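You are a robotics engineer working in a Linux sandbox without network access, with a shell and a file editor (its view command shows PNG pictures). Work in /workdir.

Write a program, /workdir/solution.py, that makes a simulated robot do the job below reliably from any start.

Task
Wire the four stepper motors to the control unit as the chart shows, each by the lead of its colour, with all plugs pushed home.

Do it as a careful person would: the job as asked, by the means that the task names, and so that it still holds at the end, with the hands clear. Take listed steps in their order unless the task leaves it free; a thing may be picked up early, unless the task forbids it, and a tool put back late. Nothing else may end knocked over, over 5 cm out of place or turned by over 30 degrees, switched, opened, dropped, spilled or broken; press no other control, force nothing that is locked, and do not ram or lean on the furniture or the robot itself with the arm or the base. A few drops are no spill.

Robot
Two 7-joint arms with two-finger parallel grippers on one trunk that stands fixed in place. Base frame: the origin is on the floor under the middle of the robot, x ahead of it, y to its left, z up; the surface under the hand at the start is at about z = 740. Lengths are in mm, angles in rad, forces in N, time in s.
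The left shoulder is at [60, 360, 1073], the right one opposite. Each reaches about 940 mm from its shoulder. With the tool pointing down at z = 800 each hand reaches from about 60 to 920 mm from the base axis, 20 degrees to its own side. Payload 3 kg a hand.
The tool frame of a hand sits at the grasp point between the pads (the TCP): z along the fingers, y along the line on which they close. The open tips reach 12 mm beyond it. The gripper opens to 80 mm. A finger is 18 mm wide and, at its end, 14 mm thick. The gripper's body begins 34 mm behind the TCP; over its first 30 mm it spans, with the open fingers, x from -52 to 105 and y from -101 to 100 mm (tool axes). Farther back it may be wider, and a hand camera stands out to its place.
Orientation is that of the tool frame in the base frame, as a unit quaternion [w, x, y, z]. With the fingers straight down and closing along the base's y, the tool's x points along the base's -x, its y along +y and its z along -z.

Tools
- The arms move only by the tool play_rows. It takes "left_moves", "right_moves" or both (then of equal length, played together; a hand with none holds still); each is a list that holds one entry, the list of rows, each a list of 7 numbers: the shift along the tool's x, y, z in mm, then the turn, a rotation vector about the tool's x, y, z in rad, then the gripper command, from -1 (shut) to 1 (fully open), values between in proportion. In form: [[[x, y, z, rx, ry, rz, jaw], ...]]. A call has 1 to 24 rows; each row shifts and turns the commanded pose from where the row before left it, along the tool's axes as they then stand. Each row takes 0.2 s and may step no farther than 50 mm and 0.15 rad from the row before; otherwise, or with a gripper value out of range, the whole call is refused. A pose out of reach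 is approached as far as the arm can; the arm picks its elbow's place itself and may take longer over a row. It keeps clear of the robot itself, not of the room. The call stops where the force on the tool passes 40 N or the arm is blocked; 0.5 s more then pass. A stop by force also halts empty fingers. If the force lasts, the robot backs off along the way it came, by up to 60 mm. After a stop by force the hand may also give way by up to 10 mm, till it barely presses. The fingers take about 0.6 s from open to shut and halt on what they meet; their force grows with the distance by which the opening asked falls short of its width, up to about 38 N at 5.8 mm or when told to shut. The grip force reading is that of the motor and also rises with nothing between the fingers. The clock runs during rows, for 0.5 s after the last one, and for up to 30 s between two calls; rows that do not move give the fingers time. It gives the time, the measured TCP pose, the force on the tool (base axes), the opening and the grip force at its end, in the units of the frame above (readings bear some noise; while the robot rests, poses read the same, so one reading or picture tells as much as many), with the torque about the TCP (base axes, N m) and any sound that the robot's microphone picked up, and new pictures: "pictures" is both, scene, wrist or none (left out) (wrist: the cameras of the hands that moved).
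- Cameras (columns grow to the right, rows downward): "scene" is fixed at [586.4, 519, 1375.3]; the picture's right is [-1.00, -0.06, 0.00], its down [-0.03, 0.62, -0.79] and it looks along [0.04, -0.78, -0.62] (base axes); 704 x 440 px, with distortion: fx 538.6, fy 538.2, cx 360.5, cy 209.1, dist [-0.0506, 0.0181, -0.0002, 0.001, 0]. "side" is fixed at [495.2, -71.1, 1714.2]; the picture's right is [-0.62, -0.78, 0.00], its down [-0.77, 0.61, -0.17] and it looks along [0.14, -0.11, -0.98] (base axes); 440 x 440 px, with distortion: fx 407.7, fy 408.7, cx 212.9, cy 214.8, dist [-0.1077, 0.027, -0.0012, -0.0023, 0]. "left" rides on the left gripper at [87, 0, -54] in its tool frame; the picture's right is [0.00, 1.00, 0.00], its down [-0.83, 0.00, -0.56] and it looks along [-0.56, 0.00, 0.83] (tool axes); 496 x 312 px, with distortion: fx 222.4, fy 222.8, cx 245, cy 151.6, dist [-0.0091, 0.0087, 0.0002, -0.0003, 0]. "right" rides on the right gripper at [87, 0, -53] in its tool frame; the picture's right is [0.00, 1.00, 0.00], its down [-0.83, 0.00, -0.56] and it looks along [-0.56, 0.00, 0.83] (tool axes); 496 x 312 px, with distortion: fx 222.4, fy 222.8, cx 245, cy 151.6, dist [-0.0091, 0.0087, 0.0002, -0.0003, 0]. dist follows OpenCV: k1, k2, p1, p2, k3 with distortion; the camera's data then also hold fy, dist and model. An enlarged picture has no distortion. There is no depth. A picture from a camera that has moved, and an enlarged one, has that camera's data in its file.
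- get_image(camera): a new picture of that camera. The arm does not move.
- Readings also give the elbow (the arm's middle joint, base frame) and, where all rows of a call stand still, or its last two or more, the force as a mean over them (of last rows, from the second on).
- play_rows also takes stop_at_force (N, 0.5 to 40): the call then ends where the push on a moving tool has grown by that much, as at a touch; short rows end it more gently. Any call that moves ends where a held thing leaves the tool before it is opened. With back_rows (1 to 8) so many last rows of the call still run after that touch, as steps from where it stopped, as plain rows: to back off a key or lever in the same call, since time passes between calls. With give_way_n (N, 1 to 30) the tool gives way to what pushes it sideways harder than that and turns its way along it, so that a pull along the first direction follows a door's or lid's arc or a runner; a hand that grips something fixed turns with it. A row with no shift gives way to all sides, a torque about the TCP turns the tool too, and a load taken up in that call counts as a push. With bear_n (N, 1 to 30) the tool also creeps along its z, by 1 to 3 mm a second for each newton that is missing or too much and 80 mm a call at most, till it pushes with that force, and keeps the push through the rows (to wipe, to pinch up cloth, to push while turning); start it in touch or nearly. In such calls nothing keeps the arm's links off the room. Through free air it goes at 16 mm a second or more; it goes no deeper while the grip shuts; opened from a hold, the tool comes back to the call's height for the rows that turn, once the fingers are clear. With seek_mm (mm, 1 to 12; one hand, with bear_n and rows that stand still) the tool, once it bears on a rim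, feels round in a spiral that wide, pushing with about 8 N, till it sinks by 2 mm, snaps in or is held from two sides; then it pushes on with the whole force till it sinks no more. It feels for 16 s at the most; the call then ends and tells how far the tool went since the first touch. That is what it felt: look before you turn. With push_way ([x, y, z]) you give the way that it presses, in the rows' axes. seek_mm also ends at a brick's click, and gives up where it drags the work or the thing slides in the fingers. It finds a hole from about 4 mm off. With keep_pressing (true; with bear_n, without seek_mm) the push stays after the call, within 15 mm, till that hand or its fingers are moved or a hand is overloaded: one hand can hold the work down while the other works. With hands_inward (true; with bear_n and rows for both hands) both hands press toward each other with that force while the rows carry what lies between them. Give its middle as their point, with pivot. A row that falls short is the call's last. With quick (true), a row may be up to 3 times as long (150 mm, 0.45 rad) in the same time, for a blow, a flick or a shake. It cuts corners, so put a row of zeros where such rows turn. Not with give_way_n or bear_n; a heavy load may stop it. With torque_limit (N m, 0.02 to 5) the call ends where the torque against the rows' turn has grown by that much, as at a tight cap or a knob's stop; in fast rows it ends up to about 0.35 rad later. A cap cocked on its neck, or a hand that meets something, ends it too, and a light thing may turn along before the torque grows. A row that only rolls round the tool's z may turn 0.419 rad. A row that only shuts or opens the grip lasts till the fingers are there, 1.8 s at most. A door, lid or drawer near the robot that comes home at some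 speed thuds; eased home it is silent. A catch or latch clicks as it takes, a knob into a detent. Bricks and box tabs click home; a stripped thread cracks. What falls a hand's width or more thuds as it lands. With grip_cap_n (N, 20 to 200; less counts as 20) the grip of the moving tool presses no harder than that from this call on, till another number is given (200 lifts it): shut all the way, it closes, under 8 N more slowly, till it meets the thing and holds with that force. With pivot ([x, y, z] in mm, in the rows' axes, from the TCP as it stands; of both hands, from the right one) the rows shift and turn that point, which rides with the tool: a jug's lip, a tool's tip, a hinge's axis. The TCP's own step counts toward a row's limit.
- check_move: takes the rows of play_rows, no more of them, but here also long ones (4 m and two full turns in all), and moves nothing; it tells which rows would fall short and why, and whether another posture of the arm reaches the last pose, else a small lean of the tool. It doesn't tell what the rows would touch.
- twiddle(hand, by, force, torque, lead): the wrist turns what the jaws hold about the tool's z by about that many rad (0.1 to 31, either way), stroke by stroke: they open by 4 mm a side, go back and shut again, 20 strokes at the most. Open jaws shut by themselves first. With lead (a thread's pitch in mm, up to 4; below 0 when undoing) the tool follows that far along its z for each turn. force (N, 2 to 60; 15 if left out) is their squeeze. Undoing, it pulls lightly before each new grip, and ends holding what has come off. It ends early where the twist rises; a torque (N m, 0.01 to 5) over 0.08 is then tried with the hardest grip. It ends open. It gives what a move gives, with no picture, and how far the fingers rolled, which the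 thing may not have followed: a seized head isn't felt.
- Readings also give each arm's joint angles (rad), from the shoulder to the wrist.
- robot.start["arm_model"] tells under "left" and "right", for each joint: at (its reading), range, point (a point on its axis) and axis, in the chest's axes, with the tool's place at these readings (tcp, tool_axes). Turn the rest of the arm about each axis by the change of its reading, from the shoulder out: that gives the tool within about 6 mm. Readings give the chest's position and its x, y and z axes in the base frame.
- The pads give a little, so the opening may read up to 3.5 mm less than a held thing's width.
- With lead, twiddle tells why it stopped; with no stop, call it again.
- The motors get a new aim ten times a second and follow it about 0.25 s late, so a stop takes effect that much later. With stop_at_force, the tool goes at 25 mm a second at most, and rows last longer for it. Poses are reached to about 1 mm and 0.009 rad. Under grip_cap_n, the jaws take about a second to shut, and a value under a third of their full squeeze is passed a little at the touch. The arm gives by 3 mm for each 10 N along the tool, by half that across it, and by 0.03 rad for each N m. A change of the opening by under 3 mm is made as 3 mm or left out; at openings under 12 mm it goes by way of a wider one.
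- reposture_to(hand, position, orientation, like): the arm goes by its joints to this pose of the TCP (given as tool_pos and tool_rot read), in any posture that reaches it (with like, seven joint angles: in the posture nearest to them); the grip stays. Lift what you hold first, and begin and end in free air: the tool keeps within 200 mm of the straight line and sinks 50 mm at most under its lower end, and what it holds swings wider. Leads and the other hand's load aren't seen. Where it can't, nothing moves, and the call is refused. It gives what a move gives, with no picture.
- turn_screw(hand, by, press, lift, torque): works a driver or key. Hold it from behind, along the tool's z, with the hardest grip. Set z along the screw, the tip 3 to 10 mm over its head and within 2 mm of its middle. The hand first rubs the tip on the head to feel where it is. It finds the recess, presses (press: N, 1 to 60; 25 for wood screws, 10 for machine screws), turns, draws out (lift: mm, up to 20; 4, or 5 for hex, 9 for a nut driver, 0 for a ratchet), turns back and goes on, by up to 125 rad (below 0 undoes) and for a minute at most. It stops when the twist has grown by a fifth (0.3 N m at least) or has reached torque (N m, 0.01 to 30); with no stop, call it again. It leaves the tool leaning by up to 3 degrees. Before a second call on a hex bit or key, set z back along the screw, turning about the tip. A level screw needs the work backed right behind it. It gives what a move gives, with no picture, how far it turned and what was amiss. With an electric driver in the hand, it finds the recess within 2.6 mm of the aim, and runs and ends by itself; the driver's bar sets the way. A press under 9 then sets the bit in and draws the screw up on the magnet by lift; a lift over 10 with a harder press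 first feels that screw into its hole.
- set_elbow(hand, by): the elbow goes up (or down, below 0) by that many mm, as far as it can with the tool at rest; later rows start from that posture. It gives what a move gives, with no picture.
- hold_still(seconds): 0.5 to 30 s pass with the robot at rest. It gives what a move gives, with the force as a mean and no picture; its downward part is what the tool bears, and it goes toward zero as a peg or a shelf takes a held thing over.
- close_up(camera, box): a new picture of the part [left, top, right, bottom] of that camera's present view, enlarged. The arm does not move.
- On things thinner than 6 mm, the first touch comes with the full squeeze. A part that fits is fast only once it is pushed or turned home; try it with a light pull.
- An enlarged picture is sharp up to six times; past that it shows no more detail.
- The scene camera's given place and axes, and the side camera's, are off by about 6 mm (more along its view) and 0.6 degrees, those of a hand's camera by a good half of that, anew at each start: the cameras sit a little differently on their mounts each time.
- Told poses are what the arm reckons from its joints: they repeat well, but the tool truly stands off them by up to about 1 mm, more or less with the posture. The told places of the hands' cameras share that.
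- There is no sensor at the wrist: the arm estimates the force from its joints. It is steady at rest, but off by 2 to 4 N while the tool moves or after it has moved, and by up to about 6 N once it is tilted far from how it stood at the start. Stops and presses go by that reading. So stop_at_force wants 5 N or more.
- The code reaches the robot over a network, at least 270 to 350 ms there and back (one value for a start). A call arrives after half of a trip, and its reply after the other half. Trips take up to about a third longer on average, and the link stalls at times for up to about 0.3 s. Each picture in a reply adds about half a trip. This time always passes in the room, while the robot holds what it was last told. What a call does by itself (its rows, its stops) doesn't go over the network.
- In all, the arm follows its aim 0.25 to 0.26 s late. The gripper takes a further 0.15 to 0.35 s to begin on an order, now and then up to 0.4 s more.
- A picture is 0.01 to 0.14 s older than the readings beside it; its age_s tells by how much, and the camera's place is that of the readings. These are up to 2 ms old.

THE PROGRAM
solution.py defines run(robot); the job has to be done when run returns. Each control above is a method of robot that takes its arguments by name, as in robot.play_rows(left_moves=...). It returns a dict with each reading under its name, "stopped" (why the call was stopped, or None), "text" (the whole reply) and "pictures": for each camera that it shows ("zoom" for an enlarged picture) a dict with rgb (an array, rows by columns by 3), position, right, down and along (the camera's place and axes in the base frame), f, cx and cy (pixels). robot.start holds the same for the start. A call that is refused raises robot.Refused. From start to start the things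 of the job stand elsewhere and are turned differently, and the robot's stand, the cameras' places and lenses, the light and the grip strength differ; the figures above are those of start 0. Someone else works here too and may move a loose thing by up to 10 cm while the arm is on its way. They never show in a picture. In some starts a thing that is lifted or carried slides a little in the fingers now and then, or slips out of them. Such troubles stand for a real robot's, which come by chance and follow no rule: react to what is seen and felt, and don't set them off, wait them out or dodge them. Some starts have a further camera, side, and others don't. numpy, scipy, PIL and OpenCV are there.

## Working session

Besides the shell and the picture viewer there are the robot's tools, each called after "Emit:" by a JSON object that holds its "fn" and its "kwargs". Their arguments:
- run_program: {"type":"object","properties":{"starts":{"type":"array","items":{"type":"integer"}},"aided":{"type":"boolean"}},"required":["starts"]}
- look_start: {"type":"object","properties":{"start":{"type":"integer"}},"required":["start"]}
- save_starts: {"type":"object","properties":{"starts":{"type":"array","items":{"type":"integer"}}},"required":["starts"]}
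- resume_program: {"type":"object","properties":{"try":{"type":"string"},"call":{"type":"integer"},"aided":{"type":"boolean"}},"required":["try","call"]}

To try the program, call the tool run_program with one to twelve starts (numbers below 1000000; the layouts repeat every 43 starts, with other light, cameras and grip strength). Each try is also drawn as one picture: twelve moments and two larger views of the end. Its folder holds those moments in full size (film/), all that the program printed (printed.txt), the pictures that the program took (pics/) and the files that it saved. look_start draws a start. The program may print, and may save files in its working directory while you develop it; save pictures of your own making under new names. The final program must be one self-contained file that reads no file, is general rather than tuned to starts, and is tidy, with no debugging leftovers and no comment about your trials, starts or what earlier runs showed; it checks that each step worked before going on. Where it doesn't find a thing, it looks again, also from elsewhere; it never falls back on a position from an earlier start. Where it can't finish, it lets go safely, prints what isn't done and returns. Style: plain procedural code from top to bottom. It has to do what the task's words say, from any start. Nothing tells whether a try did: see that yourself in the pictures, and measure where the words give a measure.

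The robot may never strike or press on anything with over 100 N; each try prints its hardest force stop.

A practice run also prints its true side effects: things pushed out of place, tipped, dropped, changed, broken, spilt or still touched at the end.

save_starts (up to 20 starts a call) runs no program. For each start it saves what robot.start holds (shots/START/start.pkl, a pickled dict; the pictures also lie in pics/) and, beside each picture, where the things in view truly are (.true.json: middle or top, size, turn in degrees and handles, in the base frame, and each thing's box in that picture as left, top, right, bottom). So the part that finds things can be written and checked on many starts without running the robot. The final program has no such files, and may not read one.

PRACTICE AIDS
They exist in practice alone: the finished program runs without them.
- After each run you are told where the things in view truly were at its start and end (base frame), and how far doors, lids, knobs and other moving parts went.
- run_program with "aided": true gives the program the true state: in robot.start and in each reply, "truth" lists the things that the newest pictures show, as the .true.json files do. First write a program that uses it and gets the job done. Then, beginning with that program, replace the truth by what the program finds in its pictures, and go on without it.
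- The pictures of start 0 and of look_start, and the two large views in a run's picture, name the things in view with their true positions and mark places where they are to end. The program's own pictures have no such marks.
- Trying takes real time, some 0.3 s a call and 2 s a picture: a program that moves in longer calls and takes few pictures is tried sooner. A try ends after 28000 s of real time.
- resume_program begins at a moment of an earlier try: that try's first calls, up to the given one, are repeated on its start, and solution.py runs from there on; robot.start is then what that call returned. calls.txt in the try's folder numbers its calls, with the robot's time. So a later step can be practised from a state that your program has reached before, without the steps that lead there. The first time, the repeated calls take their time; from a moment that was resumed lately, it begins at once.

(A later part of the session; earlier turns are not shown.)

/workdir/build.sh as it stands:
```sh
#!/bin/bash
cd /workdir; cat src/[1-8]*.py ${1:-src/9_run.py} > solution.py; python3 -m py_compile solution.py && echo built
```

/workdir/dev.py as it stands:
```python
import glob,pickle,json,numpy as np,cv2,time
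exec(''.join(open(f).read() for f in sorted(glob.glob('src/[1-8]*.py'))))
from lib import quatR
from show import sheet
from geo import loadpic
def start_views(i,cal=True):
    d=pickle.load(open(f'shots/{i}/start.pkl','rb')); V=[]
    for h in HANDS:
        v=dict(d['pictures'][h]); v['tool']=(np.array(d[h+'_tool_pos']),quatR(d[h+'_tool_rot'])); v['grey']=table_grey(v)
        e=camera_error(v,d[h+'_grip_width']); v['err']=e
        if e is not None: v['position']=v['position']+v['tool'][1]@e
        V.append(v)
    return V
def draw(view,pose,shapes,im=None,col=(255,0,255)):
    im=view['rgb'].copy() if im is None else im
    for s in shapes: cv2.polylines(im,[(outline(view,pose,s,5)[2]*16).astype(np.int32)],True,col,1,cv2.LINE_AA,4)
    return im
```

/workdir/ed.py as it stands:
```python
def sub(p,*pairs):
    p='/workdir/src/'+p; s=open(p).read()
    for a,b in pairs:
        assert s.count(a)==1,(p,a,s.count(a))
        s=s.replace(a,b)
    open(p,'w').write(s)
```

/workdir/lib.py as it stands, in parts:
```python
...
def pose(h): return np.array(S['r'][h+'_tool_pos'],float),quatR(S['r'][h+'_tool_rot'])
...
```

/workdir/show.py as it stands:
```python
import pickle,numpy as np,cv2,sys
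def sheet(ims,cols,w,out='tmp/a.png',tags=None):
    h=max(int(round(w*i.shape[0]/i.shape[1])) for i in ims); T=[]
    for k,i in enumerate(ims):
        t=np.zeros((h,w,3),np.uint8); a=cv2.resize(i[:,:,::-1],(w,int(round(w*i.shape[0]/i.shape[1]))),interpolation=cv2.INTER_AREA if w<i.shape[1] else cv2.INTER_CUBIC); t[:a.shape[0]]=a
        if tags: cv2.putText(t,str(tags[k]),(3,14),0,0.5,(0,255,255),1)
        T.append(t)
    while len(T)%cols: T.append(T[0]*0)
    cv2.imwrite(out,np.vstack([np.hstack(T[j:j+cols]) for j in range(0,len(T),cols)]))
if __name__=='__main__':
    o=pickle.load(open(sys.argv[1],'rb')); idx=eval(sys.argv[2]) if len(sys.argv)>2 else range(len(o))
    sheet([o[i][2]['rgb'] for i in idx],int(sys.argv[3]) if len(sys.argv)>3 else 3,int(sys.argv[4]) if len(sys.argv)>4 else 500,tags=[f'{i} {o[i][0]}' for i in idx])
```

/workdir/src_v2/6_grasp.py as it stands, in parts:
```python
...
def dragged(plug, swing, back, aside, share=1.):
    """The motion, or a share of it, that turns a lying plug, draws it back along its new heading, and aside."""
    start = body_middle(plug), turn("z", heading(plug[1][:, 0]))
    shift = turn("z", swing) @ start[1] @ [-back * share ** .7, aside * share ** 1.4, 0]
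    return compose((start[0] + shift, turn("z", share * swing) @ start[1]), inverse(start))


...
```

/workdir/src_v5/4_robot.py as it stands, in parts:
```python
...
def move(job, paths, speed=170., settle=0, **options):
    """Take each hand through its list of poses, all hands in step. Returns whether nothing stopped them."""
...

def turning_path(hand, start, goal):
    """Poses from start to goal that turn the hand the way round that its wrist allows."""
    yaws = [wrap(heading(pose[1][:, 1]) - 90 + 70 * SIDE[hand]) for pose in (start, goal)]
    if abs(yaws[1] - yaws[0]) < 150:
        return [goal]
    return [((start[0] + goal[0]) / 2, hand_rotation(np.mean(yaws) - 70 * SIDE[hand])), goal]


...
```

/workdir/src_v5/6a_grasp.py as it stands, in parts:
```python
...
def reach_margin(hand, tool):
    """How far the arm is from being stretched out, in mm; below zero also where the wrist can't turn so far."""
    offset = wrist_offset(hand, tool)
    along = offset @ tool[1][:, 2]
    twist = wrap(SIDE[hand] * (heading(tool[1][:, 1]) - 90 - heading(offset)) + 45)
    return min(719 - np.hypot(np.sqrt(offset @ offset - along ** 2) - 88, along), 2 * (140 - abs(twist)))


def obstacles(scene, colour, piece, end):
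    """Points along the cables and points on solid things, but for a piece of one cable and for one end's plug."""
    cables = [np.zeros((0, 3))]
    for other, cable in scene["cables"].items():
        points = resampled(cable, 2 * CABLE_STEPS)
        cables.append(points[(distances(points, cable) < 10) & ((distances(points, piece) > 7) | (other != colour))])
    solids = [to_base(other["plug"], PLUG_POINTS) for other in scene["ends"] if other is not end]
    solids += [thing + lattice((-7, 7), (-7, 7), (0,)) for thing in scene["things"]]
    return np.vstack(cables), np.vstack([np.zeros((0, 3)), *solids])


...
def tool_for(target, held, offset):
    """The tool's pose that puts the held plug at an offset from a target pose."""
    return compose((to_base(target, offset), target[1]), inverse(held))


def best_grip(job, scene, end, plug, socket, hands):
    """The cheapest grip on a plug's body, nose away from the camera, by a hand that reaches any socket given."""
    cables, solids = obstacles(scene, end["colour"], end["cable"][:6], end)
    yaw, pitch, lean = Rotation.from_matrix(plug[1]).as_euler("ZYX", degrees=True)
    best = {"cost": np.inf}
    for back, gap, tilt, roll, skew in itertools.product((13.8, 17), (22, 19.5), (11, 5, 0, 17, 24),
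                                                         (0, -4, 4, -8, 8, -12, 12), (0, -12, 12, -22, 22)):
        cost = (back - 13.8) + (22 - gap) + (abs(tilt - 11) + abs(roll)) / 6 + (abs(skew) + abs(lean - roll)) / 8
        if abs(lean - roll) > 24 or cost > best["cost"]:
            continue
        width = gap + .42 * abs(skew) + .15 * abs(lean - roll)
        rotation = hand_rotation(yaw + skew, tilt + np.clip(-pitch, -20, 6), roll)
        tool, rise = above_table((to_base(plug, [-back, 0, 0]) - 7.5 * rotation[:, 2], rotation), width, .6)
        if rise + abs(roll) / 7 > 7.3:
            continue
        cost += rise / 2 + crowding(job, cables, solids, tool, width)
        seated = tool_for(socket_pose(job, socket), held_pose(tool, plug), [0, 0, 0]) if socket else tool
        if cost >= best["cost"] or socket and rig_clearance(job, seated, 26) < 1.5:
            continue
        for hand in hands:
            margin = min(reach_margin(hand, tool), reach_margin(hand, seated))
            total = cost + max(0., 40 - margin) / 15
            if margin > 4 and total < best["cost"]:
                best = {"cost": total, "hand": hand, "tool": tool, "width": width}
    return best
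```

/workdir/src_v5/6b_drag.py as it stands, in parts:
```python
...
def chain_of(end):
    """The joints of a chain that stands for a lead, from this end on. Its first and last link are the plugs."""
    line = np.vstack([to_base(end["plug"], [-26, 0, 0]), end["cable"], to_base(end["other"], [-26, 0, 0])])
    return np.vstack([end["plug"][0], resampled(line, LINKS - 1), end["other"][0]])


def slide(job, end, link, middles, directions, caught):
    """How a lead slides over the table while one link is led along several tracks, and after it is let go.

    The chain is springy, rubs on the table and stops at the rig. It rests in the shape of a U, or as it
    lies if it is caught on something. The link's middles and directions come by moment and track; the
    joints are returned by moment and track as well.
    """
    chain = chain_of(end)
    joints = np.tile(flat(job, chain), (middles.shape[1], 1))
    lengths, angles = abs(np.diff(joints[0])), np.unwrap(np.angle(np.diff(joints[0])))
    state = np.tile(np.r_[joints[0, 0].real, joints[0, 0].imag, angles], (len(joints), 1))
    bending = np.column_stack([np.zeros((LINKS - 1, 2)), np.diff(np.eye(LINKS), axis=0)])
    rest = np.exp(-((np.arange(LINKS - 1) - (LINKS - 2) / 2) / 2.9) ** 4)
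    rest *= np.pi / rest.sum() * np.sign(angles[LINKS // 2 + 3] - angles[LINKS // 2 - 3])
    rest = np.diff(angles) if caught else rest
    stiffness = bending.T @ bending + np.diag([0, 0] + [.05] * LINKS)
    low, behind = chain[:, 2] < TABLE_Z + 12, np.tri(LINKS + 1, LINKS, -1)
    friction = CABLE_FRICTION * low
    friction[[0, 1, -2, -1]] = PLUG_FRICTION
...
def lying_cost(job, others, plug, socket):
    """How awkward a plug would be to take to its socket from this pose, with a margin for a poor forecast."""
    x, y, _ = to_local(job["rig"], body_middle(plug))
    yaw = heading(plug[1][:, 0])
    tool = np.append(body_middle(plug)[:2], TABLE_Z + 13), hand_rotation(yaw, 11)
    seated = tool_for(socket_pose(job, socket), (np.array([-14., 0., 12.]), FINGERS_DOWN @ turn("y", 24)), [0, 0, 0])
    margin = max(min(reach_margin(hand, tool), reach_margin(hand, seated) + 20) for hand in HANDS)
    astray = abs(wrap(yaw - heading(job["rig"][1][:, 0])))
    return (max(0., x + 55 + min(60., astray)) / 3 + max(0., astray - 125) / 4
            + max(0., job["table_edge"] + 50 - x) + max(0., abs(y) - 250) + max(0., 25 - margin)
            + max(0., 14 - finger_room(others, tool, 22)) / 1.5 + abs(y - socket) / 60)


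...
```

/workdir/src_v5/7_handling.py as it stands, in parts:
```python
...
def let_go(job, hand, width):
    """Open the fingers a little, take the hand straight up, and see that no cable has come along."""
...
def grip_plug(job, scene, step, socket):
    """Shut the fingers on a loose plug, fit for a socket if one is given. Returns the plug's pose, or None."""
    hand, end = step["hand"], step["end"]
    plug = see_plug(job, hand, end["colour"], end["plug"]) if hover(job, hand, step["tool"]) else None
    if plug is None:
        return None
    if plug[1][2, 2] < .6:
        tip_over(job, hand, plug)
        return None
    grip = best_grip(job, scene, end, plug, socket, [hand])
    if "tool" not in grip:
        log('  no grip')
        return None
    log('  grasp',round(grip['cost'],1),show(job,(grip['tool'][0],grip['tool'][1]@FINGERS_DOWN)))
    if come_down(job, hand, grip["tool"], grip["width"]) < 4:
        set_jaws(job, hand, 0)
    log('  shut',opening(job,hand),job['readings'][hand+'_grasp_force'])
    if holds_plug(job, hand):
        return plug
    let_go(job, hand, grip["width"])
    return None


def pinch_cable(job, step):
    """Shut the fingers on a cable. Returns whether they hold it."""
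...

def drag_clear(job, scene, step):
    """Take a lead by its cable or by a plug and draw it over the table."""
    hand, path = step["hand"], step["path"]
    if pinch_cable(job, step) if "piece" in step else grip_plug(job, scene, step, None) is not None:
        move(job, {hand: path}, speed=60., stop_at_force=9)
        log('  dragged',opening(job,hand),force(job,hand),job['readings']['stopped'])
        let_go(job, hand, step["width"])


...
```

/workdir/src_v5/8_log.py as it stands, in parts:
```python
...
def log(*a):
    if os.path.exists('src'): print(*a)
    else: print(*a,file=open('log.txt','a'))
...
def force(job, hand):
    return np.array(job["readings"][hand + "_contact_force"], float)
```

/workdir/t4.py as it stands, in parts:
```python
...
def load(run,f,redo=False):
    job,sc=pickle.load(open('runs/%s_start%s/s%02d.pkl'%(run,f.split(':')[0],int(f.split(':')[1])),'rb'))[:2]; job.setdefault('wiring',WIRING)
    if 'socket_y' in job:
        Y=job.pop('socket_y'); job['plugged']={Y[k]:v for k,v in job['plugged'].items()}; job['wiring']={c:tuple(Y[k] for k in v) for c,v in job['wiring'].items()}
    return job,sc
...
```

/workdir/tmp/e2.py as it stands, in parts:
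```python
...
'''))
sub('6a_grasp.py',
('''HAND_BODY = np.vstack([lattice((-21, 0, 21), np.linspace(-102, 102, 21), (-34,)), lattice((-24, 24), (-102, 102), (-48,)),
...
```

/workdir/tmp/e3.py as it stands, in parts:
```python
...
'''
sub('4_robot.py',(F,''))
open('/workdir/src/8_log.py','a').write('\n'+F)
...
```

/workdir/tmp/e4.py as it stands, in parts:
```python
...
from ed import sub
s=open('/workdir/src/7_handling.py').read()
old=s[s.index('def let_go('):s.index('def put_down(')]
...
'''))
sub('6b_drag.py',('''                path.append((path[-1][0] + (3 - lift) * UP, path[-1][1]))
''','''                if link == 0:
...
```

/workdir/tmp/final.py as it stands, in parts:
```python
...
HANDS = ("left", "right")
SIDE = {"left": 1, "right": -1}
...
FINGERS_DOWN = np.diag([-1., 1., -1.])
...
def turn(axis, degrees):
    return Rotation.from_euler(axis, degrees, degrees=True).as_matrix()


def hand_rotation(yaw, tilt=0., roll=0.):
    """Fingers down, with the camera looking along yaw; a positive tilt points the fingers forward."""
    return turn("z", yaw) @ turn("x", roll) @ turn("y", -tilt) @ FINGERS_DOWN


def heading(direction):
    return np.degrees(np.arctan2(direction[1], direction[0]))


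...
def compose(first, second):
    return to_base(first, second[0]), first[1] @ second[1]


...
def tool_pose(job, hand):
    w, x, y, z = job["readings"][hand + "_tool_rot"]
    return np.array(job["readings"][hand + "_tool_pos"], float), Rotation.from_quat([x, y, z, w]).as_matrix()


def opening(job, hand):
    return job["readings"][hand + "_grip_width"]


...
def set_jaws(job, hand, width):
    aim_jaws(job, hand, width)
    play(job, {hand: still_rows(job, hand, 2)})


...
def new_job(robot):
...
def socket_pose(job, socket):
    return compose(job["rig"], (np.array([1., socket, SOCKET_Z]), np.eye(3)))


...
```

```bash
cd /workdir && cat > dev_jam.py <<'E'
def run(robot):
    hand='right'; log(robot.start['text'][:900])
    robot.start['pictures']={h:robot.get_image(camera=h)['pictures'][h] for h in HANDS}
    job=new_job(robot)
    def shot(tag):
        robot.get_image(camera=hand); log(tag,job['readings']['t'],tool_pose(job,hand)[0],opening(job,hand),job['readings'][hand+'_grasp_force'],force(job,hand),job['readings']['text'][-250:])
    set_jaws(job,hand,30); shot('open30')
    set_jaws(job,hand,0); shot('shut')
    set_jaws(job,hand,16); shot('open16')
    set_jaws(job,hand,40); shot('open40')
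E
./build.sh dev_jam.py
```

```text
built
```

Emit:
{"fn": "resume_program", "kwargs": {"try": "031_start35", "call": 198}}

```text
start 35: the program ran to its end; ended at 373 s after 10 calls; force stops 0; side effects: tr green lead is still touched; picture: runs/032_start35/film.png
truly, at the start (base frame, mm): red lead middle [632.0, 167.0, 743.0]; red plug middle [613.0, 53.0, 746.0], turned -178.0 degrees; red plug middle [664.0, 55.0, 746.0], turned -174.0 degrees; green lead middle [709.0, -318.0, 743.0]; green plug middle [700.0, -203.0, 747.0], turned -7.0 degrees; green plug middle [742.0, -203.0, 746.0], turned -5.0 degrees; blue lead middle [663.0, 76.0, 742.0]; blue plug middle [682.0, -40.0, 746.0], turned -159.0 degrees; blue plug middle [725.0, -24.0, 746.0], turned -160.0 degrees; yellow lead middle [697.0, -228.0, 742.0]; yellow plug middle [672.0, -116.0, 746.0], turned -3.0 degrees; yellow plug middle [719.0, -109.0, 746.0], turned 2.0 degrees; levelling nut middle [641.0, 248.0, 747.0], turned 0.0 degrees; levelling nut middle [713.0, 260.0, 747.0], turned 0.0 degrees; levelling nut middle [641.0, 323.0, 747.0], turned 0.0 degrees; linear bearing middle [789.0, 265.0, 751.0], turned -90.0 degrees
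truly, at the end (base frame, mm): red lead middle [633.0, 125.0, 751.0]; red plug middle [589.0, 10.0, 746.0], turned -175.0 degrees; red plug middle [772.0, 70.0, 780.0], turned -91.0 degrees; green lead middle [679.0, -204.0, 767.0]; green plug middle [772.0, -59.0, 780.0], turned -87.0 degrees; green plug middle [772.0, -300.0, 780.0], turned -92.0 degrees; blue lead middle [675.0, 20.0, 760.0]; blue plug middle [772.0, -102.0, 780.0], turned -90.0 degrees; blue plug middle [772.0, 140.0, 780.0], turned -89.0 degrees; yellow lead middle [640.0, -209.0, 742.0]; yellow plug middle [672.0, -94.0, 746.0], turned -27.0 degrees; yellow plug middle [721.0, -123.0, 746.0], turned -28.0 degrees; levelling nut middle [641.0, 323.0, 747.0], turned 0.0 degrees; levelling nut middle [641.0, 248.0, 747.0], turned -1.0 degrees; levelling nut middle [713.0, 335.0, 747.0], turned 0.0 degrees; levelling nut middle [713.0, 260.0, 747.0], turned 0.0 degrees
```

```bash
cd /workdir && cat runs/032_start35/log.txt | cut -c1-1200; tail -12 runs/032_start35/calls.txt; python3 - <<'E'
import glob,os,cv2
from show import sheet
P=sorted(glob.glob('runs/032_start35/pics/*right.png'))[-5:]
sheet([cv2.imread(p)[...,::-1].copy() for p in P],3,540,tags=[os.path.basename(p) for p in P])
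E
```

```text
t: 353.2
left_tool_pos: [520.6, 379.6, 990.3]
left_tool_rot: [-0.001, -0.001, 1.0, 0.0]
left_contact_force: [0.0, -1.0, -0.6]
left_mean force: [0.0, -1.0, -0.57]
left_wrist_torque: [0.18, 0.35, -0.04]
left_grip_width: 79.6
left_grasp_force: 0.1
left_joint angles: [0.098, -0.148, -0.141, 2.464, -0.028, 0.826, -0.021]
left_elbow: [94.9, 368.1, 1398.2]
right_tool_pos: [638.1, -265.9, 765.3]
right_tool_rot: [0.006, -0.387, 0.922, -0.003]
right_contact_force: [4.3, -0.8, 1.3]
right_mean force: [4.28, -0.69, 1.23]
right_wrist_torque: [0.04, -0.08, 0.14]
right_grip_width: 10.5
right_grasp_force: 0.1
right_joint angles: [0.225, 0.63, -0.058, 2.059, 0.075, 0.442, -0.684]
right_elbow: [307.1, -308.1, 1280.1]
right joints allow a turn about the tool's z of: [3.316, -3.665]
chest position: [0.1, 0.1, 1073.0]
chest axes: [[1.0, 0.0, -0.0001], [0.0, 1.0, 0.0], [0.0001, 0.0, 1.0]]
open30 360.7 [ 640.2 -266.4  766.3] 16.8 0.1 [4.3 0.7 2.1] 0.63, -0.059, 2.056, 0.073, 0.442, -0.688]
right_elbow: [308.0, -308.1, 1280.1]
right joints allow a turn about the tool's z of: [3.316, -3.665]
chest position: [0.1, 0.1, 1073.0]
chest axes: [[1.0, 0.0, -0.0001], [0.0, 1.0, 0.0], [0.0001, 0.0, 1.0]]
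shut 363.2 [ 638.3 -265.2  765.7] 0.0 32.9 [1.4 0.4 1.8]  [0.23, 0.628, -0.061, 2.059, 0.07, 0.44, -0.682]
right_elbow: [306.9, -306.9, 1279.9]
right joints allow a turn about the tool's z of: [3.316, -3.665]
chest position: [0.0, 0.1, 1073.0]
chest axes: [[1.0, 0.0, 0.0], [0.0, 1.0, 0.0], [0.0, 0.0, 1.0]]
open16 365.3 [ 640.1 -265.4  765.8] 14.0 0.0 [ 4.3 -0.1  0.8] 0.632, -0.061, 2.056, 0.07, 0.438, -0.684]
right_elbow: [307.0, -308.0, 1279.9]
right joints allow a turn about the tool's z of: [3.316, -3.665]
chest position: [0.1, 0.1, 1073.0]
chest axes: [[1.0, 0.0, -0.0001], [0.0, 1.0, 0.0], [0.0001, 0.0, 1.0]]
open40 372.7 [ 641.9 -265.5  766.9] 26.1 0.1 [ 2.6 -0.1 -0.1] .229, 0.632, -0.061, 2.049, 0.068, 0.442, -0.684]
right_elbow: [308.0, -308.1, 1279.1]
right joints allow a turn about the tool's z of: [3.316, -3.665]
chest position: [0.0, 0.1, 1073.0]
chest axes: [[1.0, 0.0, 0.0], [0.0, 1.0, 0.0], [0.0, 0.0, 1.0]]
197 346.3 s play_rows
198 353.2 s play_rows
199 353.5 s get_image
200 354.0 s get_image
201 360.7 s play_rows
202 361.0 s get_image
203 363.2 s play_rows
204 363.5 s get_image
205 365.3 s play_rows
206 365.6 s get_image
207 372.7 s play_rows
208 373.0 s get_image
```

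View /workdir/tmp/a.png

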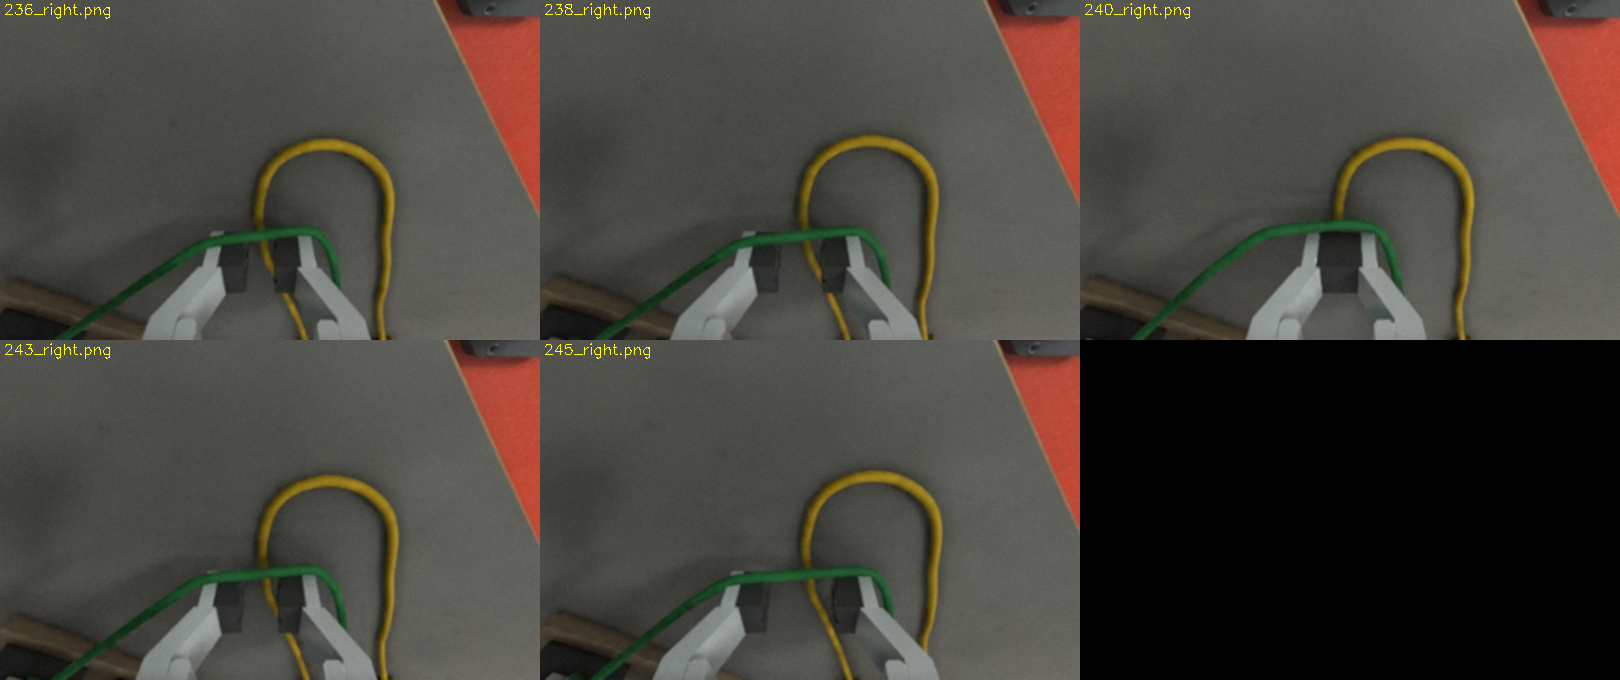

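```bash
cd /workdir && export OMP_NUM_THREADS=1 && python3 lg.py 031 37:0-8 -v | cut -c1-200; python3 t4.py 031 37:0 37:2 37:3 37:4 37:5 37:6
```

```text
#### 37
0 
     grip red 150.0 (-137 41 7|-64 -0 -1) 10.0 0.1 10.1
     grip yellow -150.0 (-135 -120 6|68 2 2) 10.0 0.3 10.3
   plug red X left 10.1 | grasp 0.5 (-143 55 12|-64 -12 -0) seated 1.5
1 
     grip yellow -150.0 (-135 -121 7|66 3 -2) 10.0 0.2 10.2
   plug yellow E right 10.2 | grasp 0.0 (-139 -134 12|68 -11 0) seated 1.0
2 
     grip green -220.0 (-54 -94 7|90 -2 -1) 12.0 inf inf
     drag green -220.0 21.6 (10, 210, 130, 35, 10.0, '(-119 -172 6|76 0 0)')
     grip blue 220.0 (-55 -25 7|-120 -1 0) 12.0 inf inf
     drag blue 220.0 150.0 None
     grip green 22.0 (-99 -93 6|88 3 -3) 16.0 2.6 30.6
     grip blue -22.0 (-95 -2 7|-119 1 -3) 16.0 inf inf
     drag blue -22.0 24.9 (2, 210, 25, 0, 10.0, '(-130 -2 6|-122 0 0)')
   plug green M2 right 30.6 | grasp 4.7 (-98 -107 12|78 -0 -4) seated 0.6
3 
     grip green -220.0 (-14 -95 4|-7 -2 1) 0.0 2.2 38.2
     grip blue 220.0 (-55 -25 7|-120 -1 1) 12.0 inf inf
     drag blue 220.0 150.0 None
     grip blue -22.0 (-95 -2 7|-118 1 -2) 16.0 inf inf
     drag blue -22.0 59.7 (0, 119, 50, 35, 10.0, '(-119 37 6|-104 0 0)')
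   plug green Y right 38.2 | grasp 2.3 (-29 -94 12|-6 -17 -0) seated 0.7
4 
     grip blue 220.0 (-55 -25 7|-120 -1 1) 12.0 inf inf
     drag blue 220.0 150.0 None
     grip blue -22.0 (-95 -2 7|-118 2 -1) 16.0 inf inf
     drag blue -22.0 38.5 (3, 119, 25, 0, 10.0, '(-136 30 6|-121 0 0)')
   drag blue M3 right 45.3 (3, 119, 25, 0, 10.0, '(-136 30 6|-121 0 0)')
5 
     grip blue 220.0 (-55 -25 7|-119 -1 2) 12.0 inf inf
     drag blue 220.0 30.1 (15, 150, 130, 0, 10.0, '(-77 38 6|-80 0 0)')
     grip blue -22.0 (-147 35 7|-143 -1 -1) 16.0 3.6 19.6
   plug blue M3 right 19.6 | grasp 3.5 (-133 44 12|-166 -11 -0) seated 0.1
6 
     grip blue 220.0 (-71 -138 7|-128 -1 -4) 0.0 inf inf
     drag blue 220.0 150.0 None
     grip red 66.0 (-179 19 7|-73 -0 2) 90.0 2.4 92.4
     grip yellow -66.0 (-140 -54 7|65 1 -3) 90.0 13.6 123.2
     drag yellow -66.0 3.3 (5, 330, 50, 0, 10.0, '(-115 -72 6|75 0 0)')
   drag yellow M4 right 90.8 (5, 330, 50, 0, 10.0, '(-115 -72 6|75 0 0)')
7 
     grip blue 220.0 (-72 -138 8|-129 -1 -3) 0.0 inf inf
     drag blue 220.0 150.0 None
     grip red 66.0 (-179 19 7|-73 0 0) 90.0 2.2 92.2
     grip yellow -66.0 (-126 -70 6|79 2 2) 90.0 0.3 108.3
   plug red M1 left 92.2 | grasp 2.7 (-183 34 12|-73 -12 -0) | enter [-12.2 -0.2 -0. ] False -8.5 [-0.2 -1.7 1.7] seated 0.3
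8 
     grip blue 220.0 (-58 -154 10|-114 -5 14) 0.0 inf inf
     drag blue 220.0 150.0 None
     grip yellow -66.0 (-126 -70 7|80 -0 2) 90.0 0.2 108.2
   plug yellow M4 right 108.2 | grasp 0.0 (-127 -84 12|80 -11 0) seated 0.4
```

View /workdir/tmp/a.png

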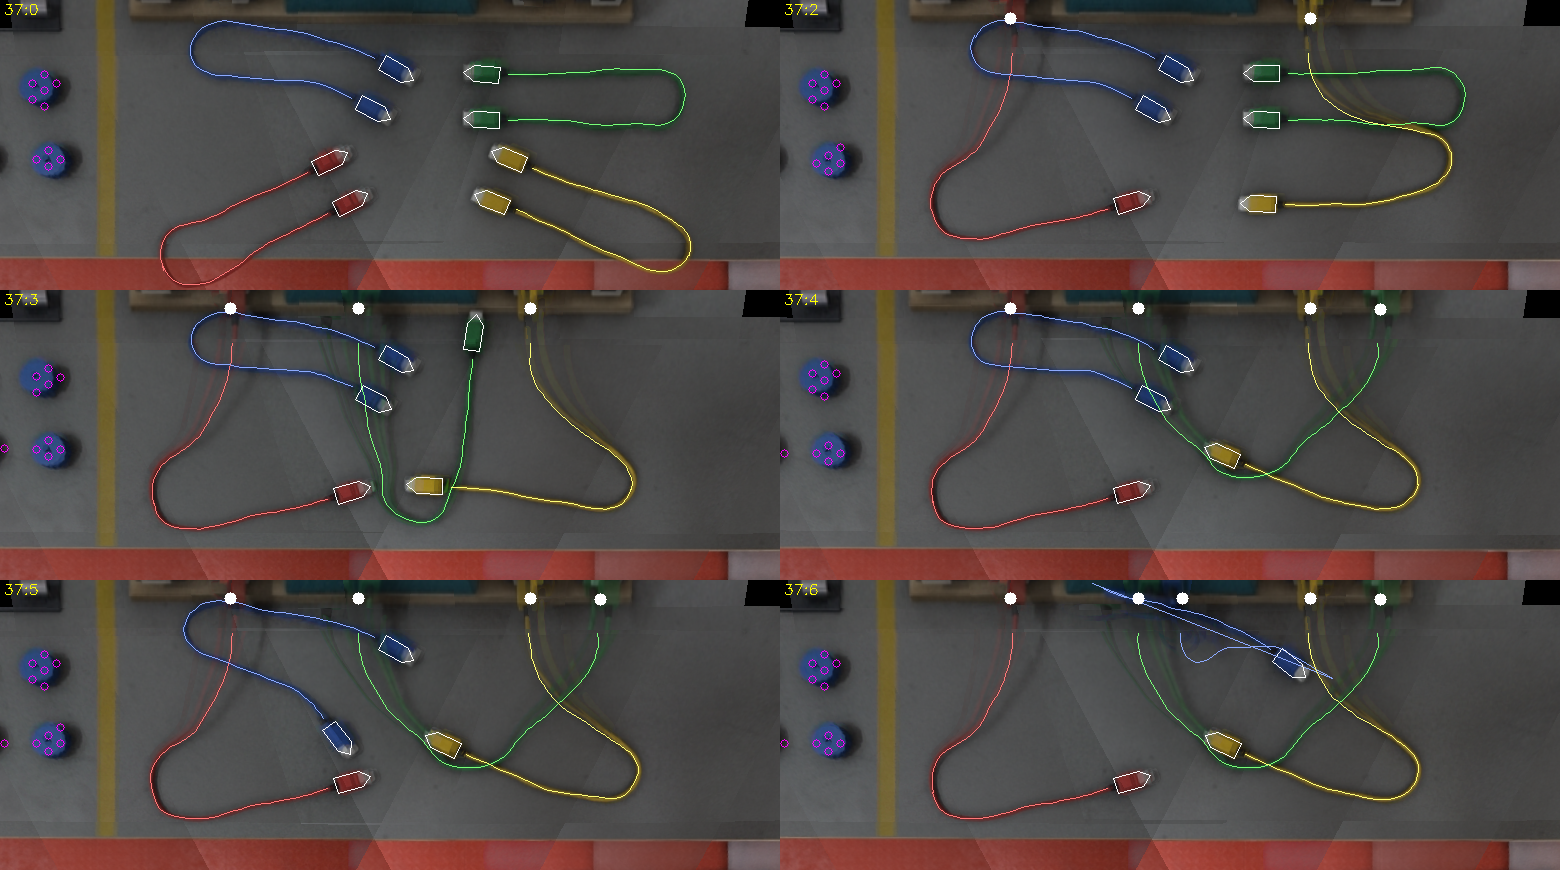

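```bash
cd /workdir && export OMP_NUM_THREADS=1 && python3 - <<'E'
from t4 import *
job,sc=load('031','37:6')
ims=[]
for v in sc['views']:
    im=v['rgb'].copy()
    ims.append(cv2.resize(im[:230],None,fx=1.6,fy=1.6,interpolation=cv2.INTER_CUBIC))
sheet(ims,2,790,tags=[str(i) for i in range(len(ims))])
E
```

```text
(no output)
```

View /workdir/tmp/a.png

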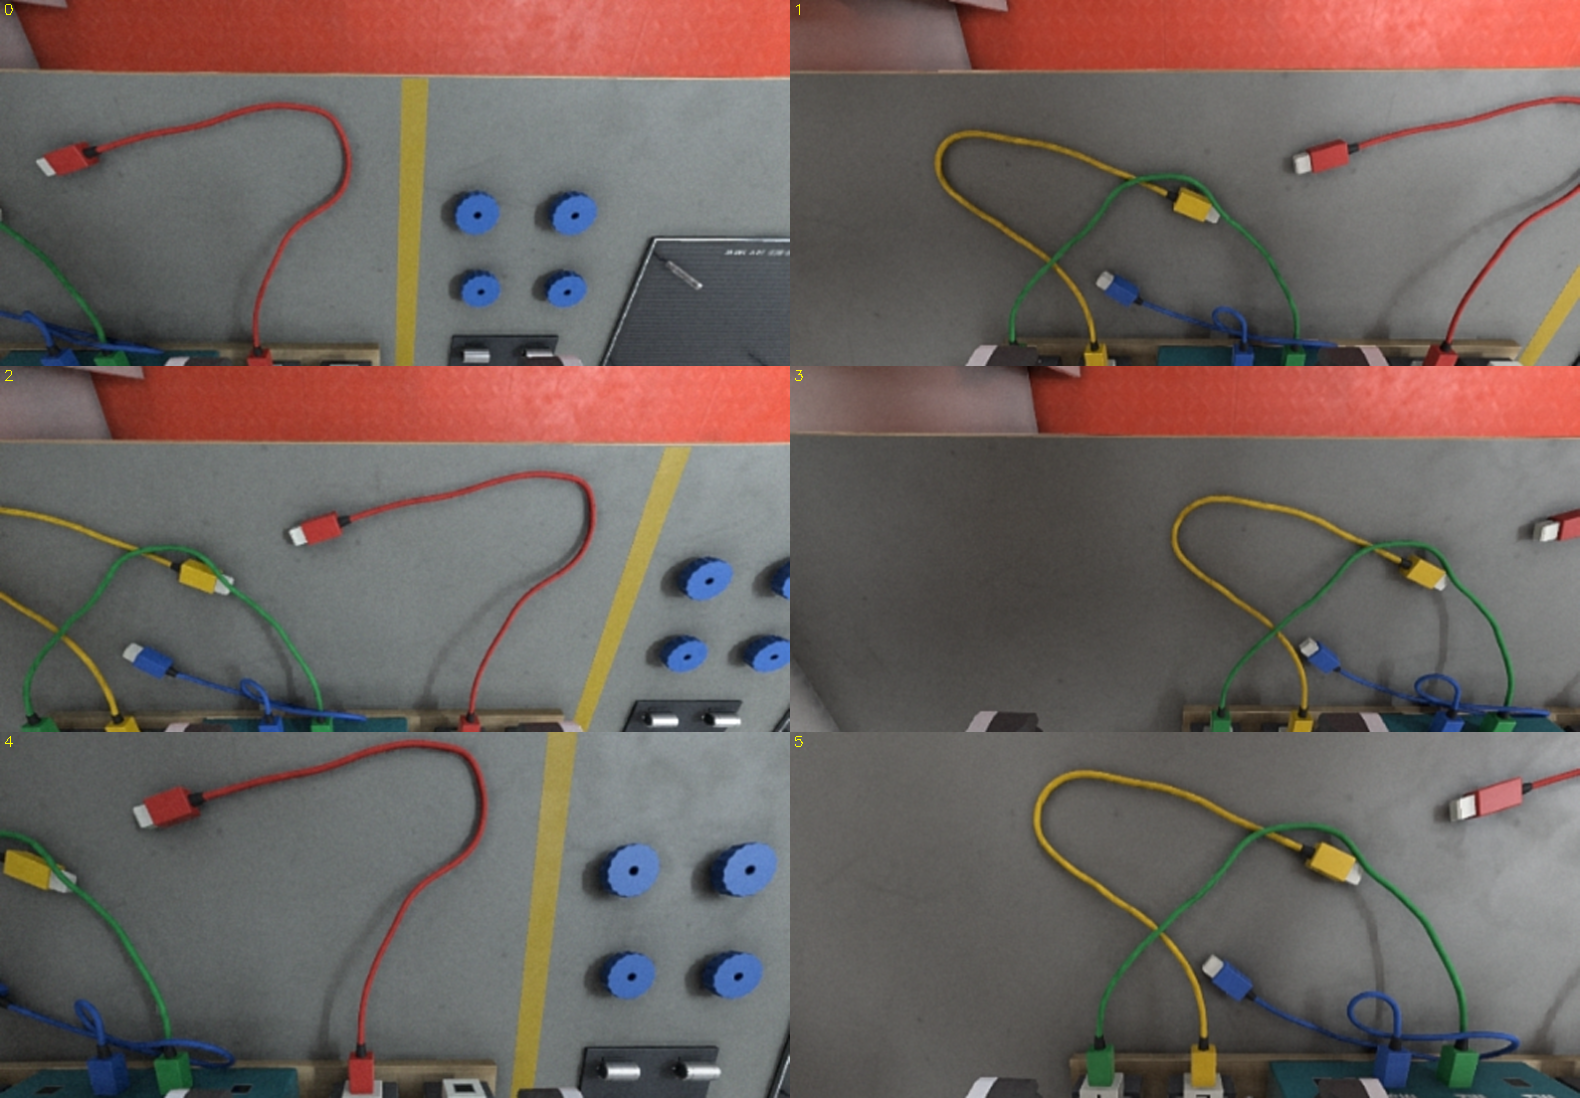

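```bash
cd /workdir && python3 - <<'E'
import glob,re
wrap=lambda d:(d+180)%360-180
rows=[]
for f in sorted(glob.glob('runs/0[12][0-9]_start*/log.txt')+glob.glob('runs/031*/log.txt')):
    if int(f[5:8])<19: continue
    L=open(f).read().split('\n'); do=None; steps=[]
    for l in L:
        t=l.split()
        if l.startswith('=='): n=int(t[1]); plugged=t[4:]
        if l.startswith('DO'): do=t; steps.append([n,t[1],t[2],t[3],t[4],None,list(plugged)])
        if l.startswith('  grasp') and do: steps[-1][5]=float(re.search(r'\|(-?\d+)',l).group(1))
    W={'red':('X','M1'),'green':('Y','M2'),'blue':('Z','M3'),'yellow':('E','M4')}
    for i,s in enumerate(steps):
        if s[1]=='plug' and s[5] is not None:
            S=1 if s[4]=='left' else -1; y=wrap(s[5]+70*S)-70*S
            first=not any(k in s[6] for k in W[s[2]])
            later=[x[1][0] for x in steps[i+1:] if x[2]==s[2]]
            rows.append((abs(y),y,f[5:-8],s[0],s[2],s[3],s[4],first,''.join(later)))
rows.sort(reverse=True)
print(len(rows))
for r in rows[:28]: print(r[1:])
E
grep -c "dragged.*stopped" runs/0{19,21,24,25,31}_*/log.txt | grep -v ':0'; cat runs/0{19,21,24,25,31}_*/log.txt | grep -c dragged
```

```text
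484
(218.0, '025_start98', 5, 'blue', 'M3', 'right', True, 'ddp')
(207.0, '021_start65', 9, 'blue', 'M3', 'right', False, '')
(200.0, '019_start22', 8, 'blue', 'M3', 'right', False, '')
(194.0, '031_start37', 5, 'blue', 'M3', 'right', True, 'ddddddd')
(194.0, '031_start35', 18, 'green', 'Y', 'right', True, 'ddp')
(150.0, '024_start49', 8, 'yellow', 'E', 'right', True, 'p')
(149.0, '025_start6', 7, 'yellow', 'E', 'right', True, 'p')
(-143.0, '019_start22', 6, 'blue', 'Z', 'left', True, 'dp')
(142.0, '025_start151', 6, 'green', 'M2', 'right', True, 'p')
(-142.0, '021_start65', 7, 'blue', 'Z', 'left', True, 'dp')
(-140.0, '024_start55', 5, 'blue', 'M3', 'left', True, 'pdp')
(-136.0, '031_start39', 3, 'blue', 'M3', 'left', True, 'dp')
(-130.0, '019_start12', 5, 'blue', 'M3', 'left', True, 'pdp')
(-128.0, '031_start36', 3, 'red', 'X', 'left', True, 'p')
(-128.0, '025_start143', 1, 'blue', 'M3', 'left', True, 'dp')
(125.0, '019_start31', 10, 'yellow', 'E', 'right', True, 'p')
(124.0, '025_start4', 2, 'yellow', 'E', 'right', True, 'p')
(124.0, '019_start31', 7, 'yellow', 'E', 'right', True, 'ddpp')
(122.0, '031_start40', 4, 'green', 'M2', 'right', True, 'dp')
(122.0, '024_start108', 5, 'green', 'M2', 'right', True, 'p')
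(121.0, '021_start65', 4, 'green', 'M2', 'right', True, 'p')
(120.0, '031_start39', 6, 'green', 'M2', 'right', True, 'dp')
(120.0, '019_start22', 3, 'green', 'M2', 'right', True, 'p')
(-120.0, '021_start1', 5, 'blue', 'M3', 'left', True, 'pp')
(119.0, '019_start28', 4, 'yellow', 'E', 'right', True, 'p')
(-119.0, '024_start61', 4, 'blue', 'M3', 'left', True, 'p')
(117.0, '024_start49', 9, 'yellow', 'M4', 'right', False, '')
(116.0, '025_start143', 0, 'yellow', 'E', 'right', True, 'dp')
runs/019_start22/log.txt:1
runs/019_start31/log.txt:1
runs/025_start18/log.txt:2
runs/025_start29/log.txt:1
runs/025_start98/log.txt:1
runs/031_start34/log.txt:2
runs/031_start35/log.txt:1
runs/031_start37/log.txt:1
190
```

```bash
cd /workdir && for f in runs/019_start22 runs/019_start31 runs/025_start18 runs/025_start29 runs/025_start98 runs/031_start34; do echo $f; grep -B5 "dragged.*stopped" $f/log.txt | grep -E "DO|dragged" | cut -c1-110; done; python3 lg.py 031 34 | cut -c1-260
```

```text
runs/019_start22
DO drag red M1 right 92.3 (10, 119, 85, 0, 10.0, '(-51 80 6|-19 0 0)')
  dragged 2.0 [ 3.1  0.6 -0.9] stopped in row 4 (right hand): the force on the tool changed by as much as was 
runs/019_start31
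DO drag green Y right 1.8 (4, 239, 130, -35, 10.0, '(-55 -219 6|-12 0 0)')
  dragged 2.0 [-0.6  1.1  1.3] stopped in row 17 (right hand): the force on the tool changed by as much as was
runs/025_start18
DO drag green Y right 34.2 (10, 210, 130, 35, 10.0, '(-106 -162 7|77 0 0)')
  dragged 2.6 [1.7 1.6 1. ] stopped in row 17 (right hand): the arm was blocked; the commanded pose is now the
DO drag green Y right 22.6 (4, 180, 50, 35, 10.0, '(-184 -166 6|108 0 0)')
  dragged 2.4 [-0.2  0.7  0.7] stopped in row 7 (right hand): the force on the tool changed by as much as was 
runs/025_start29
DO drag blue Z right 3.1 (6, 150, 85, 0, 10.0, '(-64 87 6|28 0 0)')
  dragged 2.8 [ 0.7 -1.1  0.1] stopped in row 12 (right hand): the force on the tool changed by as much as was
runs/025_start98
DO drag blue Z left 1.1 (2, 210, 50, 0, 10.0, '(-119 108 7|12 0 0)')
  dragged 2.4 [ 0.7 -1.5  1.2] stopped in row 7 (left hand): the force on the tool changed by as much as was a
runs/031_start34
DO drag blue M3 left 32.1 (0, 210, 50, 0, 10.0, '(-117 14 6|-89 0 0)')
  dragged 14.8 [0.6 0.2 0.1] stopped in row 8 (left hand): the force on the tool changed by as much as was ask
DO drag green Y right 6.0 (9, 270, 85, -35, 10.0, '(-24 -81 6|-9 0 0)')
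  dragged 2.7 [ 2.7  0.7 -0.2] stopped in row 8 (right hand): the force on the tool changed by as much as was 
#### 34
0 Xl; 1 Er; 2 drag blue M3 left 32.1 (0, 210, 50, 0, 10.0, '(-117 14 6|-89 0 0)') | grasp 13.2 (-75 53 19|-73 -6 12) | shut 14.8 45.1 | dragged 14.8 [0.6 0.2 0.1] stopped in row 8 (left hand): the force on the tool changed by as much as was asked; the commande
3 M3l; 4 drag green M2 right 30.6 (7, 239, 25, 0, 10.0, '(-134 -36 6|106 0 0)')
5 plug green M2 right 28.7 | put down 14.8
6 drag blue Z left 1.6 (5, 150, 85, 0, 10.0, '(-69 98 6|-1 0 0)')
7 M2r; 8 drag green Y right 9.7 (15, 59, 25, -35, 10.0, '(-17 14 6|18 0 0)')
9 drag green Y right 6.0 (9, 270, 85, -35, 10.0, '(-24 -81 6|-9 0 0)') | down [0.1 0.3 2.3] | dragged 2.7 [ 2.7 0.7 -0.2] stopped in row 8 (right hand): the force on the tool changed by as much as was asked; the commanded pose now lies on the row's line, as fa
10 drag green Y right 3.4 (5, 180, 50, -35, 10.0, '(-78 -103 6|-35 0 0)')
11 Zl; 12 Yr; 13 M4r; 14 drag red M1 right 90.9 (5, 90, 25, 35, 10.0, '(-100 79 6|-48 0 0)')
15 M1l; 
```

```bash
cd /workdir && python3 - <<'E'
from ed import sub
sub('4_robot.py',('''def turning_path(hand, start, goal):
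    """Poses from start to goal that turn the hand the way round that its wrist allows."""
    yaws = [wrap(heading(pose[1][:, 1]) - 90 + 70 * SIDE[hand]) for pose in (start, goal)]
    if abs(yaws[1] - yaws[0]) < 150:
        return [goal]
    return [((start[0] + goal[0]) / 2, hand_rotation(np.mean(yaws) - 70 * SIDE[hand])), goal]
''','''def wrist_yaw(hand, tool):
    """The heading of a hand, counted the way round that its wrist turns."""
    return wrap(heading(tool[1][:, 1]) - 90 + 70 * SIDE[hand]) - 70 * SIDE[hand]


def turning_path(hand, start, goal):
    """Poses from start to goal that turn the hand the way round that its wrist allows."""
    yaws = [wrist_yaw(hand, pose) for pose in (start, goal)]
    if abs(yaws[1] - yaws[0]) < 150:
        return [goal]
    return [((start[0] + goal[0]) / 2, hand_rotation(np.mean(yaws))), goal]
'''))
sub('6a_grasp.py',('''def obstacles(scene''','''def carry_margin(hand, start, goal):
    """The margin of reach for a carry; below zero also where it turns a plug so far that its cable would curl."""
    swing = abs(wrist_yaw(hand, goal) - wrist_yaw(hand, start))
    return min(reach_margin(hand, start), reach_margin(hand, goal), 2 * (175 - swing))


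def obstacles(scene'''),
('''            margin = min(reach_margin(hand, tool), reach_margin(hand, seated))
''','''            margin = carry_margin(hand, tool, seated)
'''),
('''def best_grip(job''','''def faced(plug, backwards):
    """A plug's pose, or that of its body seen from the other end."""
    return compose(plug, (np.array([-26., 0., 0.]), turn("z", 180))) if backwards else plug


def best_grip(job'''))
sub('6b_drag.py',('''    chain = chain_of(end)
    grip = best_grip(job, scene, end, end["plug"], None, HANDS) if end["seen"] else {}
    holds = [dict(grip, link=0, direction=heading(grip["tool"][1][:, 1]) + 90)] if "tool" in grip else []
''','''    chain, holds = chain_of(end), []
    for backwards in (False, True) if end["seen"] else ():
        grip = best_grip(job, scene, end, faced(end["plug"], backwards), None, HANDS)
        if "tool" in grip:
            holds.append(dict(grip, link=0, cost=grip["cost"] + 3 * backwards, backwards=backwards,
                              direction=heading(grip["tool"][1][:, 1]) + 90 + 180 * backwards))
'''),
('''    seated = tool_for(socket_pose(job, socket), (np.array([-14., 0., 12.]), FINGERS_DOWN @ turn("y", 24)), [0, 0, 0])
    margin = max(min(reach_margin(hand, tool), reach_margin(hand, seated) + 20) for hand in HANDS)
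''','''    seated = tool_for(socket_pose(job, socket), (np.array([-14., 0., 12.]), FINGERS_DOWN @ turn("y", 24)), [-20, 0, 0])
    margin = max(carry_margin(hand, tool, seated) for hand in HANDS)
'''))
sub('7_handling.py',('''    grip = best_grip(job, scene, end, plug, socket, [hand])
''','''    grip = best_grip(job, scene, end, faced(plug, step.get("backwards")), socket, [hand])
'''),
('''def drag_clear(job, scene, step):
    """Take a lead by its cable or by a plug and draw it over the table."""
    hand, path = step["hand"], step["path"]
    if pinch_cable(job, step) if "piece" in step else grip_plug(job, scene, step, None) is not None:
        move(job, {hand: path}, speed=60., stop_at_force=9)
        log('  dragged',opening(job,hand),force(job,hand),job['readings']['stopped'])
        let_go(job, hand, step["width"])
''','''def ease_off(job, hand, start):
    """Go a little way back towards where a drag began, to slacken any cable that has come taut."""
    place, rotation = tool_pose(job, hand)
    way = start[0] - place
    move(job, {hand: [(place + way * 15 / max(np.linalg.norm(way), 15.), rotation)]}, speed=40.)


def drag_clear(job, scene, step):
    """Take a lead by its cable or by a plug, draw it over the table and let go, with no cable round the fingers."""
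    hand, path, width = step["hand"], step["path"], step["width"]
    if not (pinch_cable(job, step) if "piece" in step else grip_plug(job, scene, step, None) is not None):
        return
    if not move(job, {hand: path}, speed=60., stop_at_force=9):
        log('  dragged',opening(job,hand),force(job,hand),job['readings']['stopped'])
        ease_off(job, hand, path[0])
    for _ in range(3):
        set_jaws(job, hand, width)
        if opening(job, hand) > width - 2.5:
            break
        log('  JAM',opening(job,hand),width)
        set_jaws(job, hand, 0)
        ease_off(job, hand, path[0])
    let_go(job, hand, width)
'''))
E
grep -n "def best_drag" -A42 src/6b_drag.py | head -5; export OMP_NUM_THREADS=1; python3 t5.py -v 031/37:5 031/37:6 031/37:7 031/37:9
```

```text
162:def best_drag(job, scene, end, socket, limit):
163-    """The cheapest way, under a limit, to draw a plug to where it is easy to grip, and its lead off any thing."""
164-    joints = flat(job, chain_of(end))
165-    anchored = len(free_sockets(job, end["colour"])) == 1
166-    lift = LOOP_LIFT if rings_a_thing(job, scene, end["colour"]) else DRAG_LIFT
   grip blue 220.0 (-55 -25 7|-119 -1 2) 12.0 inf inf
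   drag blue 220.0 30.1 (15, 150, 130, 0, 10.0, '(-77 38 6|-80 0 0)')
   grip blue -22.0 (-147 35 7|-143 -1 -1) 16.0 inf inf
   drag blue -22.0 25.7 (0, 59, 25, 0, 10.0, '(-132 46 6|-117 0 0)')
031 37:5 3s drag 220.0 l 37 (15, 150, 130, 0, 10.0, '(-77 38 6|-80 0 0)') 
   grip blue 220.0 (-71 -138 7|-128 -1 -4) 0.0 inf inf
   drag blue 220.0 81.5 (0, 90, 130, 0, 10.0, '(-17 -36 6|-45 0 0)')
031 37:6 1s drag 220.0 r 20 (0, 90, 130, 0, 10.0, '(-17 -36 6|-45 0 0)') 
   grip blue 220.0 (-72 -138 8|-129 -1 -3) 0.0 inf inf
   drag blue 220.0 80.7 (0, 90, 130, 0, 10.0, '(-2 -13 6|-18 0 0)')
031 37:7 1s drag 220.0 r 20 (0, 90, 130, 0, 10.0, '(-2 -13 6|-18 0 0)') 
   grip blue 220.0 (-58 -154 11|-114 -5 13) 0.0 inf inf
   drag blue 220.0 150.0 None
031 37:9 1s None None 
```

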